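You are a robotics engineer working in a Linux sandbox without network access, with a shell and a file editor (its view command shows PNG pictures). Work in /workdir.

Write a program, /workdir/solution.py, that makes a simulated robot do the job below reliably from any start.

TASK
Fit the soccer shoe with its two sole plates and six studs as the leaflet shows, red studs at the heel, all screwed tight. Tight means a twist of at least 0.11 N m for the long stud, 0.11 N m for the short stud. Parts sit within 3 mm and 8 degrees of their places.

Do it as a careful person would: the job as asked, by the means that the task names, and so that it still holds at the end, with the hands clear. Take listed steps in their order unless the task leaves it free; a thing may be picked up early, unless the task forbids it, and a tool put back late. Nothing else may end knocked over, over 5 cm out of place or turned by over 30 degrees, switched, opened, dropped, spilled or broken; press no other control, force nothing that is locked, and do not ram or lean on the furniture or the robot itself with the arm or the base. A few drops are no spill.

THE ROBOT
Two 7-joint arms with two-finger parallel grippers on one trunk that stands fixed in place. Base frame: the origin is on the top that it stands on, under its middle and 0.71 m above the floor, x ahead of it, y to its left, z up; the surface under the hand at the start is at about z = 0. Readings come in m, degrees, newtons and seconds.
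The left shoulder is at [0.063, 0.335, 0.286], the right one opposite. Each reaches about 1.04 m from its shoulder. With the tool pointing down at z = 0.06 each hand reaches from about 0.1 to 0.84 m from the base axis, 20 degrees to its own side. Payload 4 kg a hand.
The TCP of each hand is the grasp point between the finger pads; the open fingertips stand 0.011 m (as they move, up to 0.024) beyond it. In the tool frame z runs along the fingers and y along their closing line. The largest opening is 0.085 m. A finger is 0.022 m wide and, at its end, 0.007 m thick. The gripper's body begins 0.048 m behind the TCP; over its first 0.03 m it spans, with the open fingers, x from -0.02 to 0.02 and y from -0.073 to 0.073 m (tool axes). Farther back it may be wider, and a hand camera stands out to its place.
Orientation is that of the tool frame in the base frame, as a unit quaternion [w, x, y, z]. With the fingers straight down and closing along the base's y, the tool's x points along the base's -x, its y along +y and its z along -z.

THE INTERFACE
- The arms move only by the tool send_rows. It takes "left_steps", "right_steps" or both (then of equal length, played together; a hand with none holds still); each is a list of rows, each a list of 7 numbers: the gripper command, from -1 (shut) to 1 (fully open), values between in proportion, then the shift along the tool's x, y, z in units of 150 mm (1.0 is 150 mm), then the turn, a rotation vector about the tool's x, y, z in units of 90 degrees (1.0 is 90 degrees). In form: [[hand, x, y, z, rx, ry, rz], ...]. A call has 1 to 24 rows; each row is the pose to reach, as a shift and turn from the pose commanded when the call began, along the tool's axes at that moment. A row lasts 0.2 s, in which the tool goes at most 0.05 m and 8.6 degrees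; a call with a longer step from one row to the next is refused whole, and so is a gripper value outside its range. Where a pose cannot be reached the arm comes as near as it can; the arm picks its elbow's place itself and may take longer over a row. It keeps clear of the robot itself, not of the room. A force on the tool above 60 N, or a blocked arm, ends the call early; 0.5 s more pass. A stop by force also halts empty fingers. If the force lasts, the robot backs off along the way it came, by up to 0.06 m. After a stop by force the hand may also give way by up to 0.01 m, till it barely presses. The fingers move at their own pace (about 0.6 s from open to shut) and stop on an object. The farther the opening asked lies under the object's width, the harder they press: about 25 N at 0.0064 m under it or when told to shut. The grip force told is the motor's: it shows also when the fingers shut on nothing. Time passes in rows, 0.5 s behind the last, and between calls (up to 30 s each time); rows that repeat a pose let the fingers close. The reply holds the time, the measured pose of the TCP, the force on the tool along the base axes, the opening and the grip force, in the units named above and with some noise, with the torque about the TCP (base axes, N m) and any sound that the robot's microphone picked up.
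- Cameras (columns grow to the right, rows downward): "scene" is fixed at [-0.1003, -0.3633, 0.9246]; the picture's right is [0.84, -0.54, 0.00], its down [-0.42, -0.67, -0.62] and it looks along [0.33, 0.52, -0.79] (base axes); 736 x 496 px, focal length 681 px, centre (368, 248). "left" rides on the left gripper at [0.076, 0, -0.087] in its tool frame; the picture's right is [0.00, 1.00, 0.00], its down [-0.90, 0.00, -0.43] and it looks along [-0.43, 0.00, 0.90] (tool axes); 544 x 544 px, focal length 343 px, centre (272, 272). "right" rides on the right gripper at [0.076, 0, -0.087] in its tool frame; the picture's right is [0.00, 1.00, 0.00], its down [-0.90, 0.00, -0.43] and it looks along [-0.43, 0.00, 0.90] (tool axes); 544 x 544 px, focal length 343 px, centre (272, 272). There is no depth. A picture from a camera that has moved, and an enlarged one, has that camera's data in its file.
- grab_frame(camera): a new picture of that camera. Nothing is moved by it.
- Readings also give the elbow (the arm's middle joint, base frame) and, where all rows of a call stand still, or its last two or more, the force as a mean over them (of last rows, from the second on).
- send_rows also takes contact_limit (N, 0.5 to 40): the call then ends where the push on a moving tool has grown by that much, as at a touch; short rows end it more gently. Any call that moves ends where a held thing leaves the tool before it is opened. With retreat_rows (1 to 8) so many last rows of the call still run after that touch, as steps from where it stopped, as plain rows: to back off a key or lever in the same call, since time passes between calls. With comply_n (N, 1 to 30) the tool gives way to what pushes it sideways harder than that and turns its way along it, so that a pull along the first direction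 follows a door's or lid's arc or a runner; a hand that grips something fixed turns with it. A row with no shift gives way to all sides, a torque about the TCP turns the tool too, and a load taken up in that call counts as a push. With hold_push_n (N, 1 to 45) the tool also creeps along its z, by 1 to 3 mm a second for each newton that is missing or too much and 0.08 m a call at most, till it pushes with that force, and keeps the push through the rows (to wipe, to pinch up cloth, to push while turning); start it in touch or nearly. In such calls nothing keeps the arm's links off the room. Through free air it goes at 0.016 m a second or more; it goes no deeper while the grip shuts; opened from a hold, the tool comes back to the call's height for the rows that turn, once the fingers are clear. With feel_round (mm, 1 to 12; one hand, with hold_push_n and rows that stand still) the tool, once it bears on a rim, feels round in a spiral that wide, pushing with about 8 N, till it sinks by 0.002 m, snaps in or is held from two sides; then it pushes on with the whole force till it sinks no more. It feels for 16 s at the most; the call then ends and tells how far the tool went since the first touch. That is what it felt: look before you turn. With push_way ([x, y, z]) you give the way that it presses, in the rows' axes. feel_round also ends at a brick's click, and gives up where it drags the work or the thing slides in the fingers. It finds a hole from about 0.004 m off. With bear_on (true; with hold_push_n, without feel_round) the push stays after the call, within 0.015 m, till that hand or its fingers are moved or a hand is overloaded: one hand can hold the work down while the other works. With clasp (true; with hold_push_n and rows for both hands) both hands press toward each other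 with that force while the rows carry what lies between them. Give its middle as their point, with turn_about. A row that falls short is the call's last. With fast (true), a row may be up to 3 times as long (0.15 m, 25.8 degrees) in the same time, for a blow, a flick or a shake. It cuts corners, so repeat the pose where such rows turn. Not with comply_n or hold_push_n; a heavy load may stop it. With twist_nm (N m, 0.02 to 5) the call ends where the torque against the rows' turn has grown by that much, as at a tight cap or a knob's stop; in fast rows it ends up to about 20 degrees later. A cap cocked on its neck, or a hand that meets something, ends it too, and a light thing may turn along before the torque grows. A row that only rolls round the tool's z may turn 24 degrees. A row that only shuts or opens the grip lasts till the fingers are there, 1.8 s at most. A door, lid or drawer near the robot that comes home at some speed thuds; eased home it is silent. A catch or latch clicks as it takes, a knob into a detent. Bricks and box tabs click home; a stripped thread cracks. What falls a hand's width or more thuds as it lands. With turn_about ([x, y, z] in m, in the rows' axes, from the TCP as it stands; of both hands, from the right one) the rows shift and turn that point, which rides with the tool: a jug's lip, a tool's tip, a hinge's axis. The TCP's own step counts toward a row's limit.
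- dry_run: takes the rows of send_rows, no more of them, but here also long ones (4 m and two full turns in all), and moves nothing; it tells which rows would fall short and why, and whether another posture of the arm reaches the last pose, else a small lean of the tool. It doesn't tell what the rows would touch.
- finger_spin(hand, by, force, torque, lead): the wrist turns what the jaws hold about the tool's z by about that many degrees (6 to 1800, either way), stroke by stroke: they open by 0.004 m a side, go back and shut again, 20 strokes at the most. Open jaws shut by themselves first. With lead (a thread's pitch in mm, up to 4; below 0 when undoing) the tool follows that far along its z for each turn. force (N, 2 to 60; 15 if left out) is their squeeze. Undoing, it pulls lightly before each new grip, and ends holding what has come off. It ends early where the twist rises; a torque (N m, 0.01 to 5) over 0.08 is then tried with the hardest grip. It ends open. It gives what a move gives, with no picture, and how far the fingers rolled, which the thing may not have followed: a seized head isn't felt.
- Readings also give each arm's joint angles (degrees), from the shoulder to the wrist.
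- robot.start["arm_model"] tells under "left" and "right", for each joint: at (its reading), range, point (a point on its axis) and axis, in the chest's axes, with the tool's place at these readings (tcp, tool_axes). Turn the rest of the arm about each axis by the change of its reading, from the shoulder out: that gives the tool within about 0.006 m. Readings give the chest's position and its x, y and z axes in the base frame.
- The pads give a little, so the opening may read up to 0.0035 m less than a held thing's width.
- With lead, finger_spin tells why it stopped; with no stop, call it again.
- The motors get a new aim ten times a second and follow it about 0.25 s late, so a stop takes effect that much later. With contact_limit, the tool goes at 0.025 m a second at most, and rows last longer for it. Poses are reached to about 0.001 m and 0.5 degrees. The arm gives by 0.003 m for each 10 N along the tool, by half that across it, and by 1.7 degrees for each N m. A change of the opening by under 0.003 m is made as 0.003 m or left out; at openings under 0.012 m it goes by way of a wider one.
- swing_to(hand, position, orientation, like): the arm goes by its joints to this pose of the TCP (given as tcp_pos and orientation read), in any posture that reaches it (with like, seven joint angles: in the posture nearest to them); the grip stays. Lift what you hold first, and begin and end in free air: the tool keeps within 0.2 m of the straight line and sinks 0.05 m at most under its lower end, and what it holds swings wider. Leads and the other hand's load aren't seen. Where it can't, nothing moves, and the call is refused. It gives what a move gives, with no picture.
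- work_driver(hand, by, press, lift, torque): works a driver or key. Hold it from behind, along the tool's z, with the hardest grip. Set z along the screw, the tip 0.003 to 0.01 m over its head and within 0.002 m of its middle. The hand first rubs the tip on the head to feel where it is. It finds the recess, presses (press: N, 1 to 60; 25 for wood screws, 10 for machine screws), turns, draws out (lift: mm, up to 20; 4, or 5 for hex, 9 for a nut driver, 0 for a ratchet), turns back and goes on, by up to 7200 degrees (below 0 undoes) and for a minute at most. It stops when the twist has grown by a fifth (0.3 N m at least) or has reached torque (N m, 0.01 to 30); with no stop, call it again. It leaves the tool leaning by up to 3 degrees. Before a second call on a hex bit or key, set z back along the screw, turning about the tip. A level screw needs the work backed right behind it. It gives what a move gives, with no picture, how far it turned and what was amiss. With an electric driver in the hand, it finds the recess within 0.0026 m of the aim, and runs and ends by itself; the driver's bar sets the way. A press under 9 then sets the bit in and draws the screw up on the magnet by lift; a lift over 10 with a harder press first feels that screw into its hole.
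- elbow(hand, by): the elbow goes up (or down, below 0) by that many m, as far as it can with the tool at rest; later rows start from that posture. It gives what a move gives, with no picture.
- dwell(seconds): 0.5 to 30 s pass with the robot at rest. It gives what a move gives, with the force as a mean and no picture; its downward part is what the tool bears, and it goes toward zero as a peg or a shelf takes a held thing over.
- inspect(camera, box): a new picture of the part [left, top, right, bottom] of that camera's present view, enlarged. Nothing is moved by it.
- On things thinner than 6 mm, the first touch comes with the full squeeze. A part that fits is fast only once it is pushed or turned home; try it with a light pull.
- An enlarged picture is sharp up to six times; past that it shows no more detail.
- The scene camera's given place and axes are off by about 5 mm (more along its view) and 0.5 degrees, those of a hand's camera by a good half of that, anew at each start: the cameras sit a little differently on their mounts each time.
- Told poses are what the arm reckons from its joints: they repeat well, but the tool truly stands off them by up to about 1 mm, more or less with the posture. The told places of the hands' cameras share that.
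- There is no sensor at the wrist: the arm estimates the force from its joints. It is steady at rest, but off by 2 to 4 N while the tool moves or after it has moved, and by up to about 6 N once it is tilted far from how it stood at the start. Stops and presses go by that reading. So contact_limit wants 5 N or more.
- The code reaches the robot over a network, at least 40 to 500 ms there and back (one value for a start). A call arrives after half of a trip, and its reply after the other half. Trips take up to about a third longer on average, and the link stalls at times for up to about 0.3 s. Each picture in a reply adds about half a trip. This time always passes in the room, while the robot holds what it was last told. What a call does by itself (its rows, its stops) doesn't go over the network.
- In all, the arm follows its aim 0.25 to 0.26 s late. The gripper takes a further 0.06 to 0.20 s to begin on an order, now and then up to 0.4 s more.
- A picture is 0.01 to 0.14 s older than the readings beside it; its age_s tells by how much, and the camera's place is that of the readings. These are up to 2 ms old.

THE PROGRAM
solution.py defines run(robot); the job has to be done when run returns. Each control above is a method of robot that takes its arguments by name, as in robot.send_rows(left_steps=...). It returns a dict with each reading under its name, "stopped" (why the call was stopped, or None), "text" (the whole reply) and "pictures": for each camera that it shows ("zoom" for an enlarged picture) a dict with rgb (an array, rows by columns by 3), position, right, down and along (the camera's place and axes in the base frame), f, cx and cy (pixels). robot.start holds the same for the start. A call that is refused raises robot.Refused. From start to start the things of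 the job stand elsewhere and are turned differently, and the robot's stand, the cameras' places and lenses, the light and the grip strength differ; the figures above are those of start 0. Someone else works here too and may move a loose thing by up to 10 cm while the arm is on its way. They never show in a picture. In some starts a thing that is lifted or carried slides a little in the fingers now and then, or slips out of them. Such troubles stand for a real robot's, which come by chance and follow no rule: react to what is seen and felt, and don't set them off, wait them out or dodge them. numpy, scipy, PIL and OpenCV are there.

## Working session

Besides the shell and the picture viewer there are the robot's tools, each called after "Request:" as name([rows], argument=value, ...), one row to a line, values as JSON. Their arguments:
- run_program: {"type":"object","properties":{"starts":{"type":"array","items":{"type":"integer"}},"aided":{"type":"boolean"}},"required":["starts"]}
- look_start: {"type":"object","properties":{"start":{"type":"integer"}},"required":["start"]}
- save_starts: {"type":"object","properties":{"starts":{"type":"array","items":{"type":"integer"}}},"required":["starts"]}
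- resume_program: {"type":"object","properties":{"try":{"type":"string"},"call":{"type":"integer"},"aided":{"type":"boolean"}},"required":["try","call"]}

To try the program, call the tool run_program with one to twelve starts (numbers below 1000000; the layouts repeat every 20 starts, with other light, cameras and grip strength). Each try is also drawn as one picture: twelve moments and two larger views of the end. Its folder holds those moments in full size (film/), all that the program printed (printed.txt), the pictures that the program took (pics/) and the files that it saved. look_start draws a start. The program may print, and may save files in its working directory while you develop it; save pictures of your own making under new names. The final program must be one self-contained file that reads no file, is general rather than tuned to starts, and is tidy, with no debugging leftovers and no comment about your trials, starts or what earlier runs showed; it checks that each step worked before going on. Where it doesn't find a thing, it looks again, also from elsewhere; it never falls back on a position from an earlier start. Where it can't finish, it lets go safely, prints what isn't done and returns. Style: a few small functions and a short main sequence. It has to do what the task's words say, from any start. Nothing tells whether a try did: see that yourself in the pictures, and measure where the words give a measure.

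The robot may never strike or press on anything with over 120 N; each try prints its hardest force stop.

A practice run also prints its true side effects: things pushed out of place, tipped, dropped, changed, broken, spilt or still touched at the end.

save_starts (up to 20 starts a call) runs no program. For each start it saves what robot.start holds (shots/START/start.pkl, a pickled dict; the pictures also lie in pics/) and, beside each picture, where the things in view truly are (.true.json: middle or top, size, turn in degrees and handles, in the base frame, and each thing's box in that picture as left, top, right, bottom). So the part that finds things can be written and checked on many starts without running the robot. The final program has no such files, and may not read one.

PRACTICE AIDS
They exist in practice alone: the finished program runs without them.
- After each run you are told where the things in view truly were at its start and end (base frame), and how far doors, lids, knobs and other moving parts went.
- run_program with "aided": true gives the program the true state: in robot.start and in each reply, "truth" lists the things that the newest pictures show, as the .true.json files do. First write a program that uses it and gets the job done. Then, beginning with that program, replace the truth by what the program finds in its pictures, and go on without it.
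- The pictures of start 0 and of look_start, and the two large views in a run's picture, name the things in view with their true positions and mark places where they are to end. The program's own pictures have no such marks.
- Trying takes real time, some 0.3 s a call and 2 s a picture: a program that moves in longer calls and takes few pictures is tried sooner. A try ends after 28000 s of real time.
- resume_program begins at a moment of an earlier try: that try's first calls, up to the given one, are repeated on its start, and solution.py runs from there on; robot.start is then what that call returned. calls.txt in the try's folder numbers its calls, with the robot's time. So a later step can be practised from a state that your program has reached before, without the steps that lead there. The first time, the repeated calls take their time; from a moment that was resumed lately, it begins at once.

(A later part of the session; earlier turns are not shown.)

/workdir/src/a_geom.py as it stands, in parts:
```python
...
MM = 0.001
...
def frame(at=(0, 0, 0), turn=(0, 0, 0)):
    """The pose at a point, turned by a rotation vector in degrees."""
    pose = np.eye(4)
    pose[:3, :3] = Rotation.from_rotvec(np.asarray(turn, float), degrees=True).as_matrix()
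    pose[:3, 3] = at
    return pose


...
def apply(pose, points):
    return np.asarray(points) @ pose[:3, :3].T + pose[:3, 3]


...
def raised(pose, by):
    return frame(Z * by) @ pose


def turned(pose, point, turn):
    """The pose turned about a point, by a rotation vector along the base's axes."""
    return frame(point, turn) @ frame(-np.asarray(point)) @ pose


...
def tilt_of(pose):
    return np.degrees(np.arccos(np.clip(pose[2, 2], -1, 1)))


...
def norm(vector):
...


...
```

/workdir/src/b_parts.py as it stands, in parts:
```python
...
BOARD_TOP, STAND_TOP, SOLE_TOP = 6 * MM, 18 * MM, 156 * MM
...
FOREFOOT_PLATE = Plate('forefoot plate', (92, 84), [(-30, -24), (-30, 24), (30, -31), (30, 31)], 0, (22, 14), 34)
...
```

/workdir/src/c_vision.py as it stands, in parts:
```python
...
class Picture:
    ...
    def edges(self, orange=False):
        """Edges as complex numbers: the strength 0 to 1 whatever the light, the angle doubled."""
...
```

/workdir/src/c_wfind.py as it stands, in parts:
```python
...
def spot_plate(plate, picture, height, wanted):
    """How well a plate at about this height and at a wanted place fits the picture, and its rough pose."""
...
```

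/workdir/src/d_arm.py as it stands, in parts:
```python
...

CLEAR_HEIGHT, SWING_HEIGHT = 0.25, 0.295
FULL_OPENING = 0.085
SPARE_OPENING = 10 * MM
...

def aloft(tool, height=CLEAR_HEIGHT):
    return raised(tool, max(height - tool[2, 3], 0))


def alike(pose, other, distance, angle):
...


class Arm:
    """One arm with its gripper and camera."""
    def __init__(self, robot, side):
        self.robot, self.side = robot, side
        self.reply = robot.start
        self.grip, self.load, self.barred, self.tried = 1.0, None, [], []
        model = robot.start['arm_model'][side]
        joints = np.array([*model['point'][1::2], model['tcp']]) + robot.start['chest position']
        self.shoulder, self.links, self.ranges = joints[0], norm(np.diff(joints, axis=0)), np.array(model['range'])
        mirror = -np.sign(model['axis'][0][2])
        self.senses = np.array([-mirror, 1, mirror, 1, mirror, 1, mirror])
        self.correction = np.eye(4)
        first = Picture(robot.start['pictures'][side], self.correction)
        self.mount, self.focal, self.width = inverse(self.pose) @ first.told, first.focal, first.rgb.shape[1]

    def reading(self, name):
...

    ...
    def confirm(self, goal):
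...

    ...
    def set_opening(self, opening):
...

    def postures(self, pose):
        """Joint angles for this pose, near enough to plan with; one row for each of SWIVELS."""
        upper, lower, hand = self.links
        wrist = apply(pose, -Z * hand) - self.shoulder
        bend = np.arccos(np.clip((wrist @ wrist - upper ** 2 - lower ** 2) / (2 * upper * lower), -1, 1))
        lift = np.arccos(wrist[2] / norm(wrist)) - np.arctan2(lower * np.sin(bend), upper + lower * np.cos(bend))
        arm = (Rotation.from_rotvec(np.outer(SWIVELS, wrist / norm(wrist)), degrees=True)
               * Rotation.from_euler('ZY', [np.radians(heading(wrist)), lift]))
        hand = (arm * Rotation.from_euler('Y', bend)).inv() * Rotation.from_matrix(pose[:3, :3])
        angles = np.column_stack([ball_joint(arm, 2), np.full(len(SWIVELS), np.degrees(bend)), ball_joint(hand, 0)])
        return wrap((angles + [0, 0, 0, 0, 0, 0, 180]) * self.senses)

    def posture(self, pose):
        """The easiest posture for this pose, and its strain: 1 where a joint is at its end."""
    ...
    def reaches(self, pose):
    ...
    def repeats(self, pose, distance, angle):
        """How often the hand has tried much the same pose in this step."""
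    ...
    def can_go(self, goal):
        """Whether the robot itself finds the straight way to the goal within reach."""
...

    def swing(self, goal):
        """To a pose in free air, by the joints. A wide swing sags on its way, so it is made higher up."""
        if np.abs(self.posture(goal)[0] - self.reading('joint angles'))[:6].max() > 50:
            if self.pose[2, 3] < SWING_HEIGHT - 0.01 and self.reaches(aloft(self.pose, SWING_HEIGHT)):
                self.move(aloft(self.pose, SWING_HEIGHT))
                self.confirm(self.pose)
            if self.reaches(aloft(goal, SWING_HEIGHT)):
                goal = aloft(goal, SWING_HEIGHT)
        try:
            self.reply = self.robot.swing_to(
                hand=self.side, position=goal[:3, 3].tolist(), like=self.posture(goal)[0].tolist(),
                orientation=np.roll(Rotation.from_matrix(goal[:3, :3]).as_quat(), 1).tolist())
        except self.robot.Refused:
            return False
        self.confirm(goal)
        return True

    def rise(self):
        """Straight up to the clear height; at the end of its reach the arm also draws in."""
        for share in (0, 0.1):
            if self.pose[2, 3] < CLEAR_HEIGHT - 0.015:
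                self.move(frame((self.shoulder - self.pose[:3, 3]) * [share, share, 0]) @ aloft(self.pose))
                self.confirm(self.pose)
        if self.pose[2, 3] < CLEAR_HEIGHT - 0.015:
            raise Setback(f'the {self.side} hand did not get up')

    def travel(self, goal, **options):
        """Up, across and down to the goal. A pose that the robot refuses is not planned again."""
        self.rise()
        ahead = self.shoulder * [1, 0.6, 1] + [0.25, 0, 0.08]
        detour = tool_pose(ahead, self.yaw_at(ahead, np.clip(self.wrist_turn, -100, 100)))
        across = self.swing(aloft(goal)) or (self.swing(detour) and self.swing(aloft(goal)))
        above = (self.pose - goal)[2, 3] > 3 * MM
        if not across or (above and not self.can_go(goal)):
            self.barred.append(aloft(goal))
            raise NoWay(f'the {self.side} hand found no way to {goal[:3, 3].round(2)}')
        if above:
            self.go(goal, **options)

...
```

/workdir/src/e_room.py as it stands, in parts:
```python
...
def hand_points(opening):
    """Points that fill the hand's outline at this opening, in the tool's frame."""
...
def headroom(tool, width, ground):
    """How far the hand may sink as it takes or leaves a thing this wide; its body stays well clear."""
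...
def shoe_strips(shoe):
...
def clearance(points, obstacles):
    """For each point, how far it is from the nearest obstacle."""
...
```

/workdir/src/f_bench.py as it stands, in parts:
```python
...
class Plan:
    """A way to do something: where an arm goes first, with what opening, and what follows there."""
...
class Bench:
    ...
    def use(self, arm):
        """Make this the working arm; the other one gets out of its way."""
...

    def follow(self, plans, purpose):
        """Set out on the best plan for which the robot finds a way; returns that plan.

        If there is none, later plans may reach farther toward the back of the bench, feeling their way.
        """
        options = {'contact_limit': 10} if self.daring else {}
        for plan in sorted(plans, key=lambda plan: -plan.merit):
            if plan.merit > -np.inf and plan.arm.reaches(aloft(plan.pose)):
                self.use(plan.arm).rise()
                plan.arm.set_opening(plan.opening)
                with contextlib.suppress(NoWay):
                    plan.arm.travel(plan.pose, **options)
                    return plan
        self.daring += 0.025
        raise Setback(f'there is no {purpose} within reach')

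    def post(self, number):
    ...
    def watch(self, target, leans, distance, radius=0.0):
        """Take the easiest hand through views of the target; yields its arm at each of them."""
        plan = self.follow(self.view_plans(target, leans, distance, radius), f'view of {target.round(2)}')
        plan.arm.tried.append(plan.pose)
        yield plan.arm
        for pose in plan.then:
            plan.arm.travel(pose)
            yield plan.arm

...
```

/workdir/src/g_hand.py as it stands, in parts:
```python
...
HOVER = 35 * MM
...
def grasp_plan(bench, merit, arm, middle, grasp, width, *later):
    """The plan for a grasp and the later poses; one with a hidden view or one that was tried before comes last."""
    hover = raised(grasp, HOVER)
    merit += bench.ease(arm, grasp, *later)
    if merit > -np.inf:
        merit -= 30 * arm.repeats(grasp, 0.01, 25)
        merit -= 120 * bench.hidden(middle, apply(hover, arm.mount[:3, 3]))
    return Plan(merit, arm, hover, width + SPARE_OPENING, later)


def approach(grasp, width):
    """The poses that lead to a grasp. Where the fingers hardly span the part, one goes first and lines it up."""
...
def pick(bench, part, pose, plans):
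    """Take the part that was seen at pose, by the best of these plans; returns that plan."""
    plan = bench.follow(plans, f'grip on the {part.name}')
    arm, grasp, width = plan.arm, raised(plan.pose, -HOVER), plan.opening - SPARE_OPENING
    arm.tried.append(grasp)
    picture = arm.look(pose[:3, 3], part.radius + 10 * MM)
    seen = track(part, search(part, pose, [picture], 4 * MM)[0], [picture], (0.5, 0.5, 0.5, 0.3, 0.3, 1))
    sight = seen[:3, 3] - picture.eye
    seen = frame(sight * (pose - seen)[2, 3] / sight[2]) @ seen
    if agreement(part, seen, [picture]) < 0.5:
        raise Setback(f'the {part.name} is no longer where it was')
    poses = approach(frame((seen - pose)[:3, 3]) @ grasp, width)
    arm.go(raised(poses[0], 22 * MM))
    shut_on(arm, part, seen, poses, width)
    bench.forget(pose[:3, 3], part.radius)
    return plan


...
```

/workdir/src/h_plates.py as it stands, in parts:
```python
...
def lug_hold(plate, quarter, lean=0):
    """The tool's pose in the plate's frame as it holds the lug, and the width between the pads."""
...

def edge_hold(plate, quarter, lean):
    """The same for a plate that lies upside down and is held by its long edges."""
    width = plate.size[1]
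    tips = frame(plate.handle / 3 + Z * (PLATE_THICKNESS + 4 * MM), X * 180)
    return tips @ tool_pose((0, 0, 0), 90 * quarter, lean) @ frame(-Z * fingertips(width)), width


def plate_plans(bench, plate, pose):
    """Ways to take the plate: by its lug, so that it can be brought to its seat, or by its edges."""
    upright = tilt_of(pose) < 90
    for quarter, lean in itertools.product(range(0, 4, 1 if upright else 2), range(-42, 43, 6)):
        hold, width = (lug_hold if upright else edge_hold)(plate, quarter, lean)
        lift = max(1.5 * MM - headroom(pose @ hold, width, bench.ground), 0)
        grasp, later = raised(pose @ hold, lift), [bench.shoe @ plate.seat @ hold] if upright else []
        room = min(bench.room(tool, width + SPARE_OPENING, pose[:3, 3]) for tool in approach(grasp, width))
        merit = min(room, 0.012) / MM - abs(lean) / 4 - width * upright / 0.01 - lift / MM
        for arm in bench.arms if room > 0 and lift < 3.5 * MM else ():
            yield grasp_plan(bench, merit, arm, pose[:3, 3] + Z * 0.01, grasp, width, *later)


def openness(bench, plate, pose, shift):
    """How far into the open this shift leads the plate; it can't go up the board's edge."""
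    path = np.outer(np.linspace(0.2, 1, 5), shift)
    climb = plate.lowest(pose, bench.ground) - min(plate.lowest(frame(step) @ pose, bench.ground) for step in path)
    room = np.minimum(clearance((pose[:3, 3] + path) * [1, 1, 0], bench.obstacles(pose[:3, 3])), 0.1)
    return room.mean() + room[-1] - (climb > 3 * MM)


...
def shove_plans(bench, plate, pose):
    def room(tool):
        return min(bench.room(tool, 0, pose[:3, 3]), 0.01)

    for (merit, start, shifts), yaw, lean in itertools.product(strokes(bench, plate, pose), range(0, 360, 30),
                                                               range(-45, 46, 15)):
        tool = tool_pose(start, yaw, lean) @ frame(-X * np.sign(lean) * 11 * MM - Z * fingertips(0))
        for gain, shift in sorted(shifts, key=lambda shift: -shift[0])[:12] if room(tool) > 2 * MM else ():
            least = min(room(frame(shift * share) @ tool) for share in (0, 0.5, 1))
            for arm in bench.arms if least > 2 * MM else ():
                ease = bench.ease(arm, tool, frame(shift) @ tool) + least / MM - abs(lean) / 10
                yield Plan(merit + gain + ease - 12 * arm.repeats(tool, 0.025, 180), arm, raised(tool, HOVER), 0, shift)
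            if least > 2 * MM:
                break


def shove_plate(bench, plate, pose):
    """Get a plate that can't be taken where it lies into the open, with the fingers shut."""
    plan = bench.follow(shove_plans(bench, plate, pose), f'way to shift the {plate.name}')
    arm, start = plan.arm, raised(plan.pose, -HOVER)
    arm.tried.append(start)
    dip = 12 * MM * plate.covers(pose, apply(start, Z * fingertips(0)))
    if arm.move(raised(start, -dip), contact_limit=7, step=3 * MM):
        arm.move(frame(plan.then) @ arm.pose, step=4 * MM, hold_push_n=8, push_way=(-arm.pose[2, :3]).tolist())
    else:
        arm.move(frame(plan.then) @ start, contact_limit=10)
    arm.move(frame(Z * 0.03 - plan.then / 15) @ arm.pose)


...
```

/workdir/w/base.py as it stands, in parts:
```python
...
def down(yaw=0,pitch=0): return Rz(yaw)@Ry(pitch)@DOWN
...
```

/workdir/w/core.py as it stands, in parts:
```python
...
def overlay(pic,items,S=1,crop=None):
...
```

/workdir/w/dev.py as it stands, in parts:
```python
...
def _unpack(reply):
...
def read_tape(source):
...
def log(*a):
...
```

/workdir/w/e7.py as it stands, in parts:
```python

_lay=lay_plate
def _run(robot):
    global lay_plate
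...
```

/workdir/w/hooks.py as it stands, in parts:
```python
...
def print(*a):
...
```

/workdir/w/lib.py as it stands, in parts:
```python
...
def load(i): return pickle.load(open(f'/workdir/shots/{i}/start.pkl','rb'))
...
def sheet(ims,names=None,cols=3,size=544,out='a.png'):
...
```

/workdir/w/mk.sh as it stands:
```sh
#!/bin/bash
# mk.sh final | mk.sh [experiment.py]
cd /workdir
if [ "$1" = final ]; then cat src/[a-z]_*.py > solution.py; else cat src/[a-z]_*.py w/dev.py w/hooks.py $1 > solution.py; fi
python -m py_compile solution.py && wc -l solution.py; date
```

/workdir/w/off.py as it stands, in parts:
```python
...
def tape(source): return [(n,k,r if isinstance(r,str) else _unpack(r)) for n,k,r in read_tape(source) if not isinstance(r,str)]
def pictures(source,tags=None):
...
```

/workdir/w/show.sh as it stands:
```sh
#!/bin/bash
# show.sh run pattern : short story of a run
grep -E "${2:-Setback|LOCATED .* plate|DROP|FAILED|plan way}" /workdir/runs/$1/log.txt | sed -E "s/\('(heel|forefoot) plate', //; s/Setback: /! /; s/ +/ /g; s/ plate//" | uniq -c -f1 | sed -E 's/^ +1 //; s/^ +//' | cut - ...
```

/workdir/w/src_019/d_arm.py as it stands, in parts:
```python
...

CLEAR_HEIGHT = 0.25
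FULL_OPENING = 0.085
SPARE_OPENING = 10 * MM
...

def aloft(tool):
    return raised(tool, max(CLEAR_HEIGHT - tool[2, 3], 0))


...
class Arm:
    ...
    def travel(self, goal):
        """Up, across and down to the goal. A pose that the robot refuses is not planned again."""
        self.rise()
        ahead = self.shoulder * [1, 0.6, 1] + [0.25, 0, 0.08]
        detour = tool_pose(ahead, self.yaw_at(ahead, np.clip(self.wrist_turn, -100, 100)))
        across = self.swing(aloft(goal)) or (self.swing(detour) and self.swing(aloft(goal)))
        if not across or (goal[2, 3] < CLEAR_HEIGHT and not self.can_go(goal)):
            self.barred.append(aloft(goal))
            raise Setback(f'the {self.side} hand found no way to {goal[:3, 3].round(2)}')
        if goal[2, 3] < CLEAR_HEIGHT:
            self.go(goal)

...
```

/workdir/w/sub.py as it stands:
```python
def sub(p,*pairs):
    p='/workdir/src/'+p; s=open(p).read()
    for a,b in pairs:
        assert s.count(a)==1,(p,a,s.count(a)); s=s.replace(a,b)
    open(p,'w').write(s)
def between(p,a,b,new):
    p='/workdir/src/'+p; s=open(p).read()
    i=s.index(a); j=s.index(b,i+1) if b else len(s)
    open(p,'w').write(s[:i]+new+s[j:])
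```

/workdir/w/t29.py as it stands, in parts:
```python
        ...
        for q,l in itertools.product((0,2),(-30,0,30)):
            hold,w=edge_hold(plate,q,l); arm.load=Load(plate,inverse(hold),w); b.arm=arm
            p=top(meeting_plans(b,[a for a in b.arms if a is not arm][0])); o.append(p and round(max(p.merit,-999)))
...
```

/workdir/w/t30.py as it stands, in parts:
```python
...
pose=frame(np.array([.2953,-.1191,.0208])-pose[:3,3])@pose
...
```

```bash
cd /workdir/w; cat > m1.py <<'E'
from sub import *
between('f_bench.py',"    def follow(","        self.daring += 0.025",'''    def follow(self, plans, purpose):
        """Set out on the best plan for which the robot finds a way; returns that plan.

        If there is none, later plans may reach farther toward the back of the bench.
        There, and close to the shoe, the hand feels its way down.
        """
        for plan in sorted(plans, key=lambda plan: -plan.merit):
            if plan.merit > -np.inf and plan.arm.reaches(aloft(plan.pose)):
                gap = clearance(apply(plan.pose, hand_points(plan.opening)), shoe_strips(self.shoe)).min()
                self.use(plan.arm).rise()
                plan.arm.set_opening(plan.opening)
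                plan.arm.tried.append(plan.pose)
                with contextlib.suppress(NoWay):
                    plan.arm.travel(plan.pose, **{'contact_limit': 10} if self.daring or gap < 0.02 else {})
                    return plan
''')
sub('f_bench.py',("        plan.arm.tried.append(plan.pose)\n        yield plan.arm\n","        yield plan.arm\n"))
sub('g_hand.py',("30 * arm.repeats(grasp, 0.01, 25)","30 * arm.repeats(hover, 0.01, 25)"),("    arm.tried.append(grasp)\n",""))
sub('h_plates.py',
("    arm.tried.append(start)\n",""),
("dip = 12 * MM *","dip = 20 * MM *"),
("""                yield Plan(merit + gain + ease - 12 * arm.repeats(tool, 0.025, 180), arm, raised(tool, HOVER), 0, shift)
""","""                yield Plan(merit + gain + ease - 12 * arm.repeats(hover, 0.025, 180), arm, hover, 0, shift)
"""),
("""        for gain, shift in sorted(shifts""","""        hover = raised(tool, HOVER)
        for gain, shift in sorted(shifts"""),
("def edge_hold(plate, quarter, lean):","def edge_hold(plate, quarter, lean, offset):"),
("tips = frame(plate.handle / 3 + Z","tips = frame(X * offset + Z"))
between('h_plates.py',"def plate_plans(","def openness(",'''def plate_holds(plate, upright):
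    """All holds on a plate that lies this way up: the merit, the tool's pose in its frame and the width."""
    for quarter, lean in itertools.product(range(4), range(-42, 43, 6)):
        if upright:
            hold, width = lug_hold(plate, quarter, lean)
            yield -abs(lean) / 4 - width / 0.01, hold, width
        for share in (0, -0.5, 0.5) if not upright and quarter % 2 == 0 else ():
            offset = plate.handle[0] / 6 + share * (plate.radius - 8 * MM)
            yield -abs(lean) / 4 - 8 * abs(share), *edge_hold(plate, quarter, lean, offset)


def plate_plans(bench, plate, pose):
    """Ways to take the plate: by its lug, so that it can be brought to its seat, or by its edges."""
    upright = tilt_of(pose) < 90
    for merit, hold, width in plate_holds(plate, upright):
        lift = max(1.5 * MM - headroom(pose @ hold, width, bench.ground), 0)
        grasp, later = raised(pose @ hold, lift), [bench.shoe @ plate.seat @ hold] if upright else []
        room = min(bench.room(tool, width + SPARE_OPENING, pose[:3, 3]) for tool in approach(grasp, width))
        merit += (min(room, 0.012) - lift) / MM
        for arm in bench.arms if room > 2 * MM and lift < 3.5 * MM else ():
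            yield grasp_plan(bench, merit, arm, pose[:3, 3] + Z * 0.01, grasp, width, *later)


''')
E
python m1.py; sed -i 's/edge_hold(plate,q,l)/edge_hold(plate,q,l,0.02)/' t29.py; python t29.py | tail -4; python t30.py | sed -n 5,7p | cut -c1-90; python - <<'E'
s=open('e7.py').read()
s=s.replace("_lay=lay_plate\n","""_lay=lay_plate; _locate=locate_plate; LOST=[]
def locate_plate(bench,plate):
    try: return _locate(bench,plate)
    except Setback as e:
        if 'not found' in str(e):
            LOST.append(1)
            if len(LOST)>=MAXLOST: print('LOST',plate.name); raise SystemExit(0)
        raise
MAXLOST=2
""")
open('e7.py','w').write(s)
E
./mk.sh w/e7.py
```

```text
8 left heel plate [-15, -16, -14, -15, -16, -14] -16
8 left forefoot plate [-16, -15, -13, -15, -16, -15] -17
8 right heel plate [-15, -16, -15, -16, -15, -14] -16
8 right forefoot plate [-15, -16, -14, -16, -14, -14] -17
2.1 left [ 0.2763 -0.1391  0.0571] 46 26 0.016924788693777795 [array([78., 54., -0., 75., 
-1.2 left [ 0.277  -0.1384  0.0564] 46 20 0.005974277270576062 [array([75., 51., -0., 79.,
-5.2 left [ 0.2915 -0.1231  0.0578] 46 38 0.0013074478886998878 [array([81., 59., -0., 70.
1773 solution.py
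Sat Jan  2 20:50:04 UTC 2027
```

Request:
run_program(starts=[11,8], aided=true)

```text
start 11: the program ran to its end; ended at 566 s after 256 calls; force stops 0; side effects: none; picture: runs/027_start11/film.png
truly, at the start (base frame, m): heel plate middle [0.343, 0.237, 0.013], turned -93.0 degrees; clamped soccer shoe middle [0.357, 0.023, 0.086], turned 90.0 degrees; forefoot plate middle [0.319, -0.189, 0.013], turned -93.0 degrees; long stud middle [0.183, 0.14, 0.016], turned 10.0 degrees; long stud middle [0.17, -0.004, 0.016], turned 118.0 degrees; short stud middle [0.186, 0.192, 0.013], turned 34.0 degrees; short stud middle [0.218, 0.086, 0.013], turned -82.0 degrees; short stud middle [0.164, 0.049, 0.01], turned 62.0 degrees; short stud middle [0.178, -0.113, 0.013], turned 103.0 degrees; front short carton flap middle [0.525, -0.221, 0.145], turned to -0.0 degrees (shut 0.0, open 160.0); stud leaflet middle [0.597, 0.304, 0.264], turned -92.0 degrees; left long carton flap middle [0.678, -0.147, 0.15], turned to 0.0 degrees (shut 0.0, open 160.0); packing tape middle [0.681, -0.213, 0.147], its own corners [[0.457, -0.188, 0.106], [0.461, -0.26, 0.106], [0.905, -0.239, 0.106], [0.901, -0.167, 0.106]], 90% lying open; Tempo Run packing slip middle [0.693, -0.213, 0.126], its own corners [[0.556, -0.324, 0.126], [0.835, -0.317, 0.127], [0.83, -0.101, 0.127], [0.551, -0.109, 0.126]], 100% lying open; right long carton flap middle [0.684, -0.28, 0.15], turned to 0.0 degrees (shut 0.0, open 160.0); shoe box lid middle [0.663, 0.291, 0.125], turned to -0.0 degrees (shut 0.0, open 165.0)
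truly, at the end (base frame, m): heel plate middle [0.334, 0.242, 0.013], turned -92.0 degrees; clamped soccer shoe middle [0.357, 0.023, 0.086], turned 90.0 degrees; forefoot plate middle [0.376, 0.141, 0.155], turned 95.0 degrees; long stud middle [0.183, 0.14, 0.016], turned 10.0 degrees; long stud middle [0.17, -0.004, 0.016], turned 118.0 degrees; short stud middle [0.186, 0.192, 0.013], turned 34.0 degrees; short stud middle [0.218, 0.086, 0.013], turned -82.0 degrees; short stud middle [0.164, 0.049, 0.01], turned 62.0 degrees; short stud middle [0.178, -0.113, 0.013], turned 103.0 degrees; cream work board middle [0.296, 0.024, 0.003], turned -93.0 degrees; red t-shirt middle [0.224, 0.729, 0.04], its own corners (two of the hem, then the upper outer ends) [[0.305, 0.684, 0.006], [0.137, 0.659, 0.016], [0.16, 0.716, 0.005], [0.26, 0.729, 0.005]], the middle of its top edge [0.137, 0.789, 0.01], 19% lying open; stud leaflet middle [0.597, 0.304, 0.264], turned -92.0 degrees; front short carton flap middle [0.525, -0.221, 0.145], turned to -0.0 degrees (shut 0.0, open 160.0)
truly, parts that move: front short carton flap turns from 0 (shut) to 160 (open) degrees: -0 at the start, -0 to -0 on the way, -0 at the end; left long carton flap turns from 0 (shut) to 160 (open) degrees: 0 at the start, 0 to 0 on the way, 0 at the end; right long carton flap turns from 0 (shut) to 160 (open) degrees: 0 at the start, 0 to 0 on the way, 0 at the end; shoe box lid turns from 0 (shut) to 165 (open) degrees: -0 at the start, -0 to -0 on the way, -0 at the end
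#256 LOST forefoot plate

start 8: the program ran to its end; ended at 1497 s after 708 calls; force stops 0; side effects: none; picture: runs/027_start8/film.png
truly, at the start (base frame, m): heel plate middle [0.382, 0.232, 0.013], turned 110.0 degrees; clamped soccer shoe middle [0.342, 0.0, 0.086], turned -90.0 degrees; forefoot plate middle [0.337, -0.212, 0.013], turned -90.0 degrees; long stud middle [0.247, 0.077, 0.016], turned 76.0 degrees; long stud middle [0.154, -0.017, 0.008], turned 85.0 degrees; short stud middle [0.21, 0.142, 0.013], turned -78.0 degrees; short stud middle [0.195, 0.02, 0.013], turned 124.0 degrees; short stud middle [0.23, -0.067, 0.013], turned 22.0 degrees; short stud middle [0.202, -0.182, 0.013], turned 140.0 degrees; front short carton flap middle [0.525, -0.271, 0.145], turned to -0.0 degrees (shut 0.0, open 160.0); stud leaflet middle [0.591, 0.247, 0.264], turned -90.0 degrees; left long carton flap middle [0.678, -0.197, 0.15], turned to 0.0 degrees (shut 0.0, open 160.0); packing tape middle [0.681, -0.263, 0.147], its own corners [[0.457, -0.238, 0.106], [0.461, -0.31, 0.106], [0.905, -0.289, 0.106], [0.901, -0.217, 0.106]], 90% lying open; right long carton flap middle [0.684, -0.33, 0.15], turned to 0.0 degrees (shut 0.0, open 160.0); Tempo Run packing slip middle [0.693, -0.263, 0.126], its own corners [[0.556, -0.374, 0.126], [0.835, -0.367, 0.127], [0.83, -0.151, 0.127], [0.551, -0.159, 0.126]], 100% lying open; shipping carton middle [0.681, -0.263, 0.074], turned -87.0 degrees
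truly, at the end (base frame, m): heel plate middle [0.341, 0.098, 0.163], turned -91.0 degrees; clamped soccer shoe middle [0.342, 0.0, 0.086], turned -90.0 degrees; forefoot plate middle [0.341, -0.034, 0.163], turned -90.0 degrees; long stud middle [0.247, 0.077, 0.016], turned 76.0 degrees; long stud middle [0.097, 0.209, 0.008], turned -131.0 degrees; short stud middle [0.21, 0.142, 0.013], turned -78.0 degrees; short stud middle [0.195, 0.02, 0.013], turned 124.0 degrees; short stud middle [0.185, -0.037, 0.013], turned 29.0 degrees; short stud middle [0.202, -0.182, 0.013], turned 140.0 degrees; cream work board middle [0.302, 0.0, 0.003], turned -90.0 degrees; front short carton flap middle [0.525, -0.271, 0.145], turned to -0.0 degrees (shut 0.0, open 160.0); stud leaflet middle [0.598, 0.242, 0.264], turned -88.0 degrees; left long carton flap middle [0.678, -0.197, 0.15], turned to 0.0 degrees (shut 0.0, open 160.0); packing tape middle [0.681, -0.263, 0.147], its own corners [[0.457, -0.238, 0.106], [0.461, -0.31, 0.106], [0.905, -0.289, 0.106], [0.901, -0.217, 0.106]], 90% lying open; shoe box lid middle [0.657, 0.237, 0.125], turned to -0.0 degrees (shut 0.0, open 165.0)
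truly, parts that move: front short carton flap turns from 0 (shut) to 160 (open) degrees: -0 at the start, -0 to -0 on the way, -0 at the end; left long carton flap turns from 0 (shut) to 160 (open) degrees: 0 at the start, 0 to 0 on the way, 0 at the end; right long carton flap turns from 0 (shut) to 160 (open) degrees: 0 at the start, 0 to 0 on the way, 0 at the end; shoe box lid turns from 0 (shut) to 165 (open) degrees: -0 at the start, -0 to -0 on the way, -0 at the end
#253 OK heel plate
#703 OK forefoot plate
```

```bash
cd /workdir/w; ./show.sh 027_start11 | head -20; ./show.sh 027_start8 | tail -32; python - <<'E'
from off import *
P=[p for p in pictures('027_start11',['locate_plate']) if p.e['call']>130]
ims=[];nm=[]
for p in P[:12]:
    r=spot_plate(FOREFOOT_PLATE,p,0.162,lambda at:True)
    print(p.e['call'],round(r[0],2),r[1] is not None and r[1][:3,3],end='; ')
for p in P[:4]+P[9:11]:
    ims.append(p.rgb.astype(np.uint8)); nm.append(p.e['call'])
sheet(ims,nm,cols=3,size=420)
E
```

```text
#55 LOCATED forefoot [ 318.8 -189.3 6. ] tilt 0 [0.319, -0.189, 0.013], 0)
#71 DROP [0.39 0.17 0.16] 0
#83 LOCATED forefoot [376.4 174. 22.8] tilt 167 [0.375, 0.173, 0.015], 165)
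#89 plan way to shift the forefoot 13.5 left True [381.9 202. 79.7] yaw -90 lean 45
! the forefoot had to be shifted into the open first
#106 LOCATED forefoot [375.8 244. 20.4] tilt 175 [0.376, 0.243, 0.013], 175)
#136 DROP [0.37 0.13 0.16] 0
! the forefoot was not found
#54 LOCATED heel [381.3 232.1 6. ] tilt 0 [0.382, 0.232, 0.013], 0)
! the heel slipped out of the fingers
#77 LOCATED heel [344.9 327.8 10.4] tilt 169 [0.346, 0.326, 0.003], 170)
#105 DROP [0.33 0.12 0.16] 0
#145 LOCATED heel [344.3 125.4 161.8] tilt 16 [0.345, 0.127, 0.169], 17)
#162 DROP [0.36 0.18 0.16] -48.873
#179 LOCATED heel [387.1 241. 16.4] tilt 169 [0.388, 0.242, 0.009], 170)
#206 DROP [0.34 0.15 0.16] 0
#216 LOCATED heel [293.8 166.4 21.5] tilt 176 [0.294, 0.165, 0.014], 178)
#264 LOCATED forefoot [ 335.7 -211.6 6. ] tilt 0 [0.337, -0.212, 0.013], 0)
! the forefoot slipped out of the fingers
#293 LOCATED forefoot [ 401. -229.2 6. ] tilt 0 [0.4, -0.23, 0.013], 0)
! the forefoot slipped out of the fingers
#340 LOCATED forefoot [ 290.5 -231.3 20. ] tilt 180 [0.29, -0.231, 0.013], 180)
! the forefoot slipped out of the fingers
#382 LOCATED forefoot [108.2 -61.4 0. ] tilt 0 [0.108, -0.062, 0.007], 0)
! the forefoot slipped out of the fingers
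#443 LOCATED forefoot [ 93.3 -72.2 0. ] tilt 0 [0.093, -0.073, 0.007], 0)
! the forefoot slipped out of the fingers
#501 LOCATED forefoot [202.3 -42.8 14.5] tilt 16 [0.201, -0.044, 0.02], 16)
#518 DROP [ 0.3 -0.11 0.16] 0
#530 LOCATED forefoot [ 281. -107. 20.5] tilt 174 [0.281, -0.107, 0.014], 174)
#536 plan way to shift the forefoot 13.2 left True [ 259.3 -110.8 80.2] yaw 30 lean 30
! the forefoot had to be shifted into the open first
#578 LOCATED forefoot [222.2 -80.7 20. ] tilt 180 [0.222, -0.081, 0.013], 180)
#609 DROP [ 0.36 -0.23 0.16] -46.405
#626 LOCATED forefoot [ 396.2 -244.2 6. ] tilt 0 [0.396, -0.244, 0.013], 0)
#640 DROP [ 0.28 -0.22 0.16] -55.045
#655 LOCATED forefoot [ 221. -312.6 3.7] tilt 5 [0.221, -0.312, 0.011], 5)
! the forefoot slipped out of the fingers
#680 LOCATED forefoot [ 219.8 -310.7 4.3] tilt 6 [0.22, -0.311, 0.011], 5)
142 0.66 [0.375  0.1415 0.1552]; 144 0.32 [0.3687 0.1632 0.1634]; 146 0 False; 148 0 False; 150 0 False; 155 0.88 [0.3756 0.1403 0.1548]; 159 0 False; 164 0 False; 169 0.42 [0.3699 0.128  0.1649]; 171 0 False; 173 0.62 [0.3752 0.1383 0.146 ]; 179 0 False; 
```

View /workdir/w/a.png

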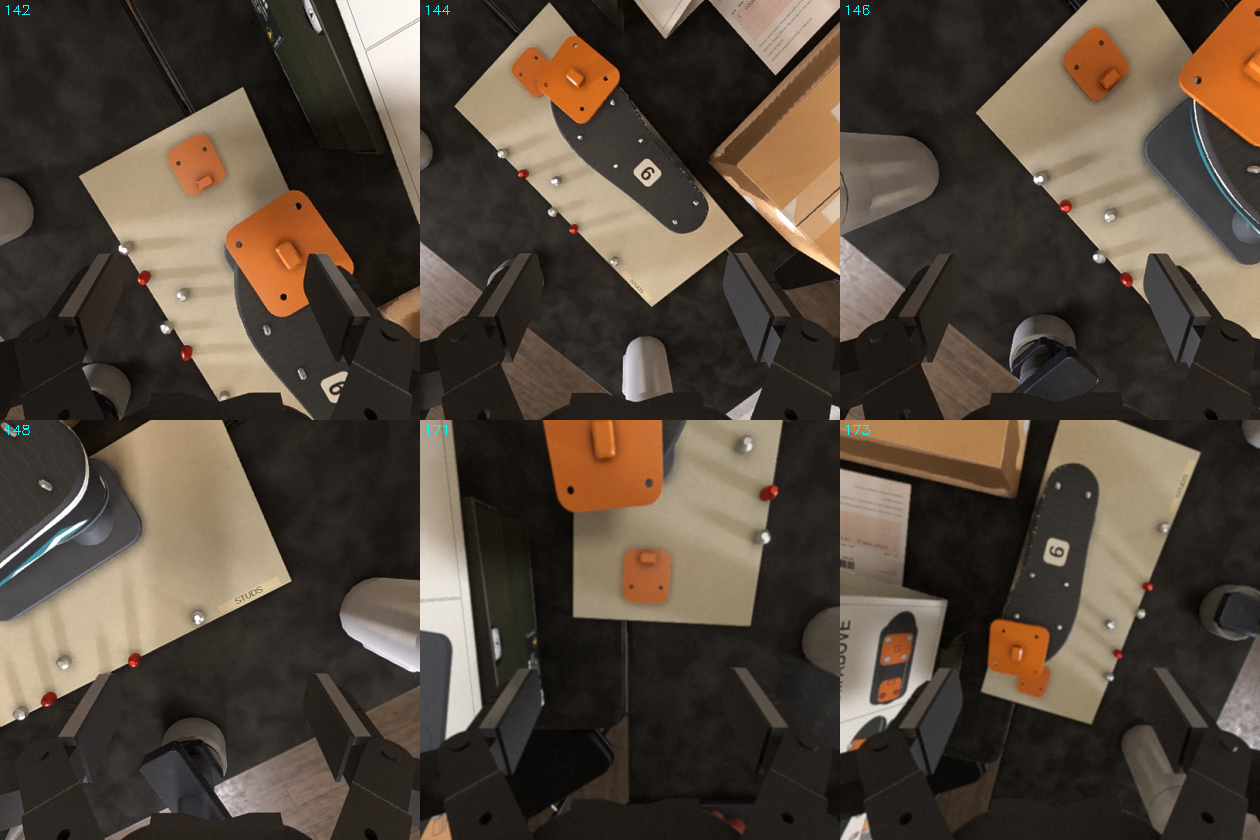

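```bash
cd /workdir/w; sed -n '/^#136/,$p' ../runs/027_start11/log.txt | cut -c1-150 | head; python - <<'E'
from off import *
T=tape('027_start11')
print([(e['call'],e['tag']) for e in pickle.load(open('../runs/027_start11/log.pkl','rb')) if 136<e['call']<200])
T=[e for e in read_tape('027_start8') if not isinstance(e[2],str)]; last=None; lasti=0
for i,(n,k,r) in enumerate(T):
    t=[t for t in r.get('truth',[]) if 'leaflet' in t['name']]
    if t:
        if t[0]['centre']!=last:
            last=t[0]['centre']; print(lasti,i,n,last)
            for j in range(lasti,i+1):
                n,k,r=T[j]
                if i and 'left_tcp_pos' in r and j>i-14: print('  ',j,n,r['left_tcp_pos'],r['left_orientation'],r['right_tcp_pos'],r['right_orientation'])
        lasti=i
E
```

```text
#136 DROP [0.37 0.13 0.16] 0
#136 ==== [308.8] fit_plate ['forefoot plate'] True
#177 find_plate forefoot plate ag=0.45 [374.9 138.  143.3] tilt 12 
Setback: the forefoot plate was not found
LOST forefoot plate
[(140, 'check_sole'), (142, 'locate_plate'), (144, 'locate_plate'), (146, 'locate_plate'), (148, 'locate_plate'), (150, 'locate_plate'), (155, 'locate_plate'), (159, 'locate_plate'), (164, 'locate_plate'), (169, 'locate_plate'), (171, 'locate_plate'), (173, 'locate_plate'), (175, 'two_views'), (177, 'two_views'), (179, 'locate_plate'), (181, 'locate_plate'), (183, 'locate_plate'), (185, 'locate_plate'), (187, 'locate_plate'), (190, 'locate_plate'), (195, 'locate_plate'), (198, 'check_sole')]
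0 0 start [0.591, 0.247, 0.264]
296 308 swing_to [0.598, 0.242, 0.264]
   296 send_rows [0.3222, 0.5348, 0.3301] [-0.002, 0.992, -0.124, -0.001] [0.3188, -0.5355, 0.3302] [0.001, 0.992, 0.128, -0.001]
   297 swing_to [0.3966, -0.2323, 0.25] [0.099, -0.325, 0.94, 0.036] [0.3188, -0.5355, 0.3302] [0.001, 0.992, 0.128, -0.001]
   299 send_rows [0.3975, -0.233, 0.0725] [0.099, -0.328, 0.939, 0.033] [0.3188, -0.5355, 0.3302] [0.001, 0.992, 0.128, -0.001]
   301 send_rows [0.3954, -0.2333, 0.0607] [0.099, -0.328, 0.939, 0.032] [0.3188, -0.5355, 0.3302] [0.001, 0.992, 0.128, -0.001]
   302 send_rows [0.3958, -0.2335, 0.0368] [0.099, -0.327, 0.939, 0.037] [0.3188, -0.5355, 0.3302] [0.001, 0.992, 0.128, -0.001]
   303 send_rows [0.3958, -0.2335, 0.0385] [0.098, -0.325, 0.94, 0.033] [0.3188, -0.5355, 0.3302] [0.001, 0.992, 0.128, -0.001]
   304 send_rows [0.3956, -0.2336, 0.0382] [0.099, -0.325, 0.94, 0.034] [0.3188, -0.5355, 0.3302] [0.001, 0.992, 0.128, -0.001]
   305 send_rows [0.3966, -0.233, 0.25] [0.099, -0.325, 0.94, 0.033] [0.3188, -0.5355, 0.3302] [0.001, 0.992, 0.128, -0.001]
   306 send_rows [0.3966, -0.2329, 0.25] [0.099, -0.325, 0.94, 0.034] [0.3188, -0.5355, 0.3302] [0.001, 0.992, 0.128, -0.001]
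   307 send_rows [0.3965, -0.2329, 0.2498] [0.099, -0.325, 0.94, 0.034] [0.3188, -0.5355, 0.3302] [0.001, 0.992, 0.128, -0.001]
   308 swing_to [0.3409, 0.0463, 0.3843] [0.076, 0.704, -0.703, 0.074] [0.3188, -0.5355, 0.3302] [0.001, 0.992, 0.128, -0.001]
```

```bash
cd /workdir/w; cat > m1.py <<'E'
from sub import *
sub('d_arm.py',
("""def aloft(tool, height=CLEAR_HEIGHT):
    return raised(tool, max(height - tool[2, 3], 0))
""","""def aloft(tool):
    return raised(tool, max(CLEAR_HEIGHT - tool[2, 3], 0))
"""),
("CLEAR_HEIGHT, SWING_HEIGHT = 0.25, 0.295\n","CLEAR_HEIGHT = 0.25\n"),
("        model = robot.start['arm_model'][side]\n","        model = self.model = robot.start['arm_model'][side]\n"),
("""    def postures(self, pose):""","""    def pose_at(self, angles):
        \"\"\"The tool's pose at these joint angles.\"\"\"
        pose = frame(self.model['tcp'])
        pose[:3, :3] = np.transpose(self.model['tool_axes'])
        for joint in reversed(range(7)):
            turn = np.multiply(self.model['axis'][joint], angles[joint] - self.model['at'][joint])
            pose = turned(pose, self.model['point'][joint], turn)
        return frame(self.robot.start['chest position']) @ pose

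    def postures(self, pose):"""))
between('d_arm.py',"    def swing(self, goal):","    def rise(self):",'''    def waypoints(self, start, goal):
        """Poses that keep a swing from these joint angles from sagging or from bulging out ahead."""
        path = [self.pose_at(angles) for angles in np.linspace(start, self.posture(goal)[0], 13)]
        front, bottom = max(path[0][0, 3], path[-1][0, 3], 0.38), min(path[0][2, 3], path[-1][2, 3], CLEAR_HEIGHT)
        fixes = np.array([(min(front - pose[0, 3], 0), 0, max(bottom - pose[2, 3], 0)) for pose in path])
        worst = norm(fixes).argmax()
        via = frame(fixes[worst] * 1.25) @ path[worst]
        return [via] if norm(fixes[worst]) > 0.018 and self.reaches(via) else []

    def swing(self, goal):
        """To a pose in free air, by the joints, which also brings the elbow back on top."""
        for pose in (*self.waypoints(self.reading('joint angles'), goal), goal):
            try:
                self.reply = self.robot.swing_to(
                    hand=self.side, position=pose[:3, 3].tolist(), like=self.posture(pose)[0].tolist(),
                    orientation=np.roll(Rotation.from_matrix(pose[:3, :3]).as_quat(), 1).tolist())
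            except self.robot.Refused:
                continue
            self.confirm(pose)
        return alike(self.pose, goal, 6 * MM, 4)

''')
sub('d_arm.py',("""        above = (self.pose - goal)[2, 3] > 3 * MM
        if not across or (above and not self.can_go(goal)):
""","""        if not across or (goal[2, 3] < CLEAR_HEIGHT and not self.can_go(goal)):
"""),("        if above:\n","        if goal[2, 3] < CLEAR_HEIGHT:\n"))
E
python m1.py; cat > t28.py <<'E'
from off import *
import glob
out=[]
class R: Refused=KeyError
for s in [f.split('/')[-2] for f in glob.glob('../runs/020*/tape.pkl')]+['027_start8']:
    T=[e for e in read_tape(s) if not isinstance(e[2],str)]; st=T[0][2]; last=st
    r=R(); r.start=_unpack(st) if False else __import__('core')._unpack(st); A={h:Arm(r,h) for h in ('left','right')}
    shoe=[t for t in st['truth'] if 'clamped' in t['name']][0]; sh=frame([*shoe['centre'][:2],SOLE_TOP],Z*shoe['yaw'])
    for i,(n,k,r) in enumerate(T):
        if n=='swing_to':
            h=k['hand']; arm=A[h]; a,b=np.array(last[h+'_joint angles']),np.array(r[h+'_joint angles']); arm.reply=r; goal=arm.pose
            def ev(qs):
                P=[arm.pose_at(q) for u,v in zip(qs,qs[1:]) for q in np.linspace(u,v,10)]
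                H=np.vstack([apply(p,hand_points(round(r[h+'_gripper_width'],2))) for p in P]); L=H[H[:,1]>sh[1,3]+0.03]
                leaf=((sh[0,3]+0.114+np.maximum(L[:,2]-0.13,0)*0.7-L[:,0])[L[:,2]<0.42]).min(initial=1)
                return round(clearance(H,shoe_strips(sh)).min()*1000),round(leaf*1000)
            W=arm.waypoints(a,goal)
            e0=ev([a,b]); e1=ev([a,*[arm.posture(w)[0] for w in W],b]) if W else e0
            out.append((e0,e1,len(W),s,i,round(norm((arm.pose_at(b)-goal)[:3,3])*1000)))
        if 'left_tcp_pos' in r: last=r
print(len(out),sum(o[2] for o in out),max(o[-1] for o in out))
for key in (lambda o:o[0][0],lambda o:o[1][0],lambda o:o[0][1],lambda o:o[1][1]):
    print([o[:5] for o in sorted(out,key=key)[:5]])
E
python t28.py; python - <<'E'
from off import *
P=[p for p in pictures('027_start11',['two_views']) if p.e['call']>130][:2]
sheet([overlay(p,[(FOREFOOT_PLATE,P[1].e['fit'][1])]) for p in P],cols=2,size=480)
E
```

```text
922 123 1
[((13, 258), (39, 275), 1, '020_start1', 170), ((22, 179), (30, 179), 1, '020_start16', 261), ((24, 97), (33, 96), 1, '020_start4', 59), ((25, 179), (26, 179), 1, '020_start7', 302), ((26, 170), (26, 168), 1, '020_start16', 170)]
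[((25, 179), (26, 179), 1, '020_start7', 302), ((26, 170), (26, 168), 1, '020_start16', 170), ((47, 1000), (28, 1000), 1, '020_start3', 377), ((22, 179), (30, 179), 1, '020_start16', 261), ((24, 97), (33, 96), 1, '020_start4', 59)]
[((69, -49), (70, 121), 1, '020_start6', 83), ((66, -34), (66, 157), 1, '027_start8', 297), ((65, -24), (64, 119), 1, '020_start16', 102), ((59, -21), (59, 78), 1, '020_start16', 216), ((55, -15), (55, 153), 1, '020_start3', 83)]
[((55, 40), (55, 40), 0, '020_start15', 151), ((73, 40), (73, 40), 0, '020_start15', 154), ((59, 42), (59, 42), 0, '020_start15', 110), ((60, 42), (60, 42), 0, '020_start15', 139), ((60, 42), (60, 42), 0, '020_start15', 191)]
```

View /workdir/w/a.png

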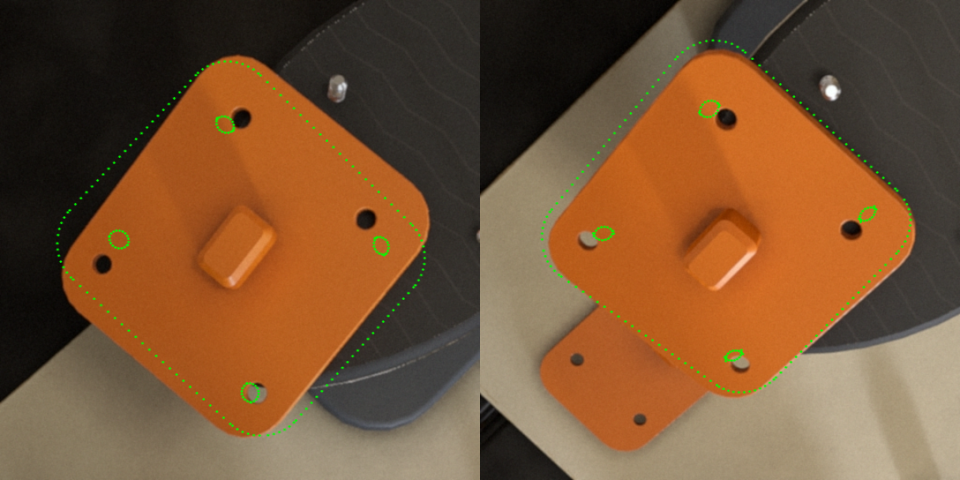

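```bash
cd /workdir; ls; ls src w; wc -l src/*.py; cat w/mk.sh
```

```text
__pycache__
pics
runs
shots
solution.py
src
start0
w
src:
a_geom.py
b_parts.py
c_vision.py
c_wfind.py
c_xstud.py
d_arm.py
e_room.py
f_bench.py
g_hand.py
h_plates.py
i_studs.py
z_main.py

w:
C19.pkl
R0.pkl
R1.pkl
R22.pkl
a.png
b.png
base.py
core.py
dev.py
e1.py
e2.py
e3.py
e4.py
e5.py
e6.py
e7.py
hooks.py
lib.py
m1.py
meas.py
meas2.py
mk.sh
o0.txt
o0110.009.png
o0110.02.png
o0170.009.png
o0170.02.png
o1.txt
off.py
prep.py
prep2.py
sc0.png
sc1.png
sc2.png
sc3.png
sc4.png
show.sh
src_019
src_020
sub.py
t1.py
t10.py
t11.py
t12.py
t13.py
t14.py
t15.py
t16.py
t17.py
t18.py
t19.py
t2.py
t20.py
t21.py
t22.py
t23.py
t24.py
t25.py
t26.py
t27.py
t28.py
t29.py
t3.py
t30.py
t4.py
t5.py
t6.py
t7.py
t8.py
t9.py
   73 src/a_geom.py
  129 src/b_parts.py
  172 src/c_vision.py
   95 src/c_wfind.py
   68 src/c_xstud.py
  243 src/d_arm.py
   60 src/e_room.py
  200 src/f_bench.py
  168 src/g_hand.py
  202 src/h_plates.py
  164 src/i_studs.py
   48 src/z_main.py
 1622 total
#!/bin/bash
# mk.sh final | mk.sh [experiment.py]
cd /workdir
if [ "$1" = final ]; then cat src/[a-z]_*.py > solution.py; else cat src/[a-z]_*.py w/dev.py w/hooks.py $1 > solution.py; fi
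python -m py_compile solution.py && wc -l solution.py; date
```

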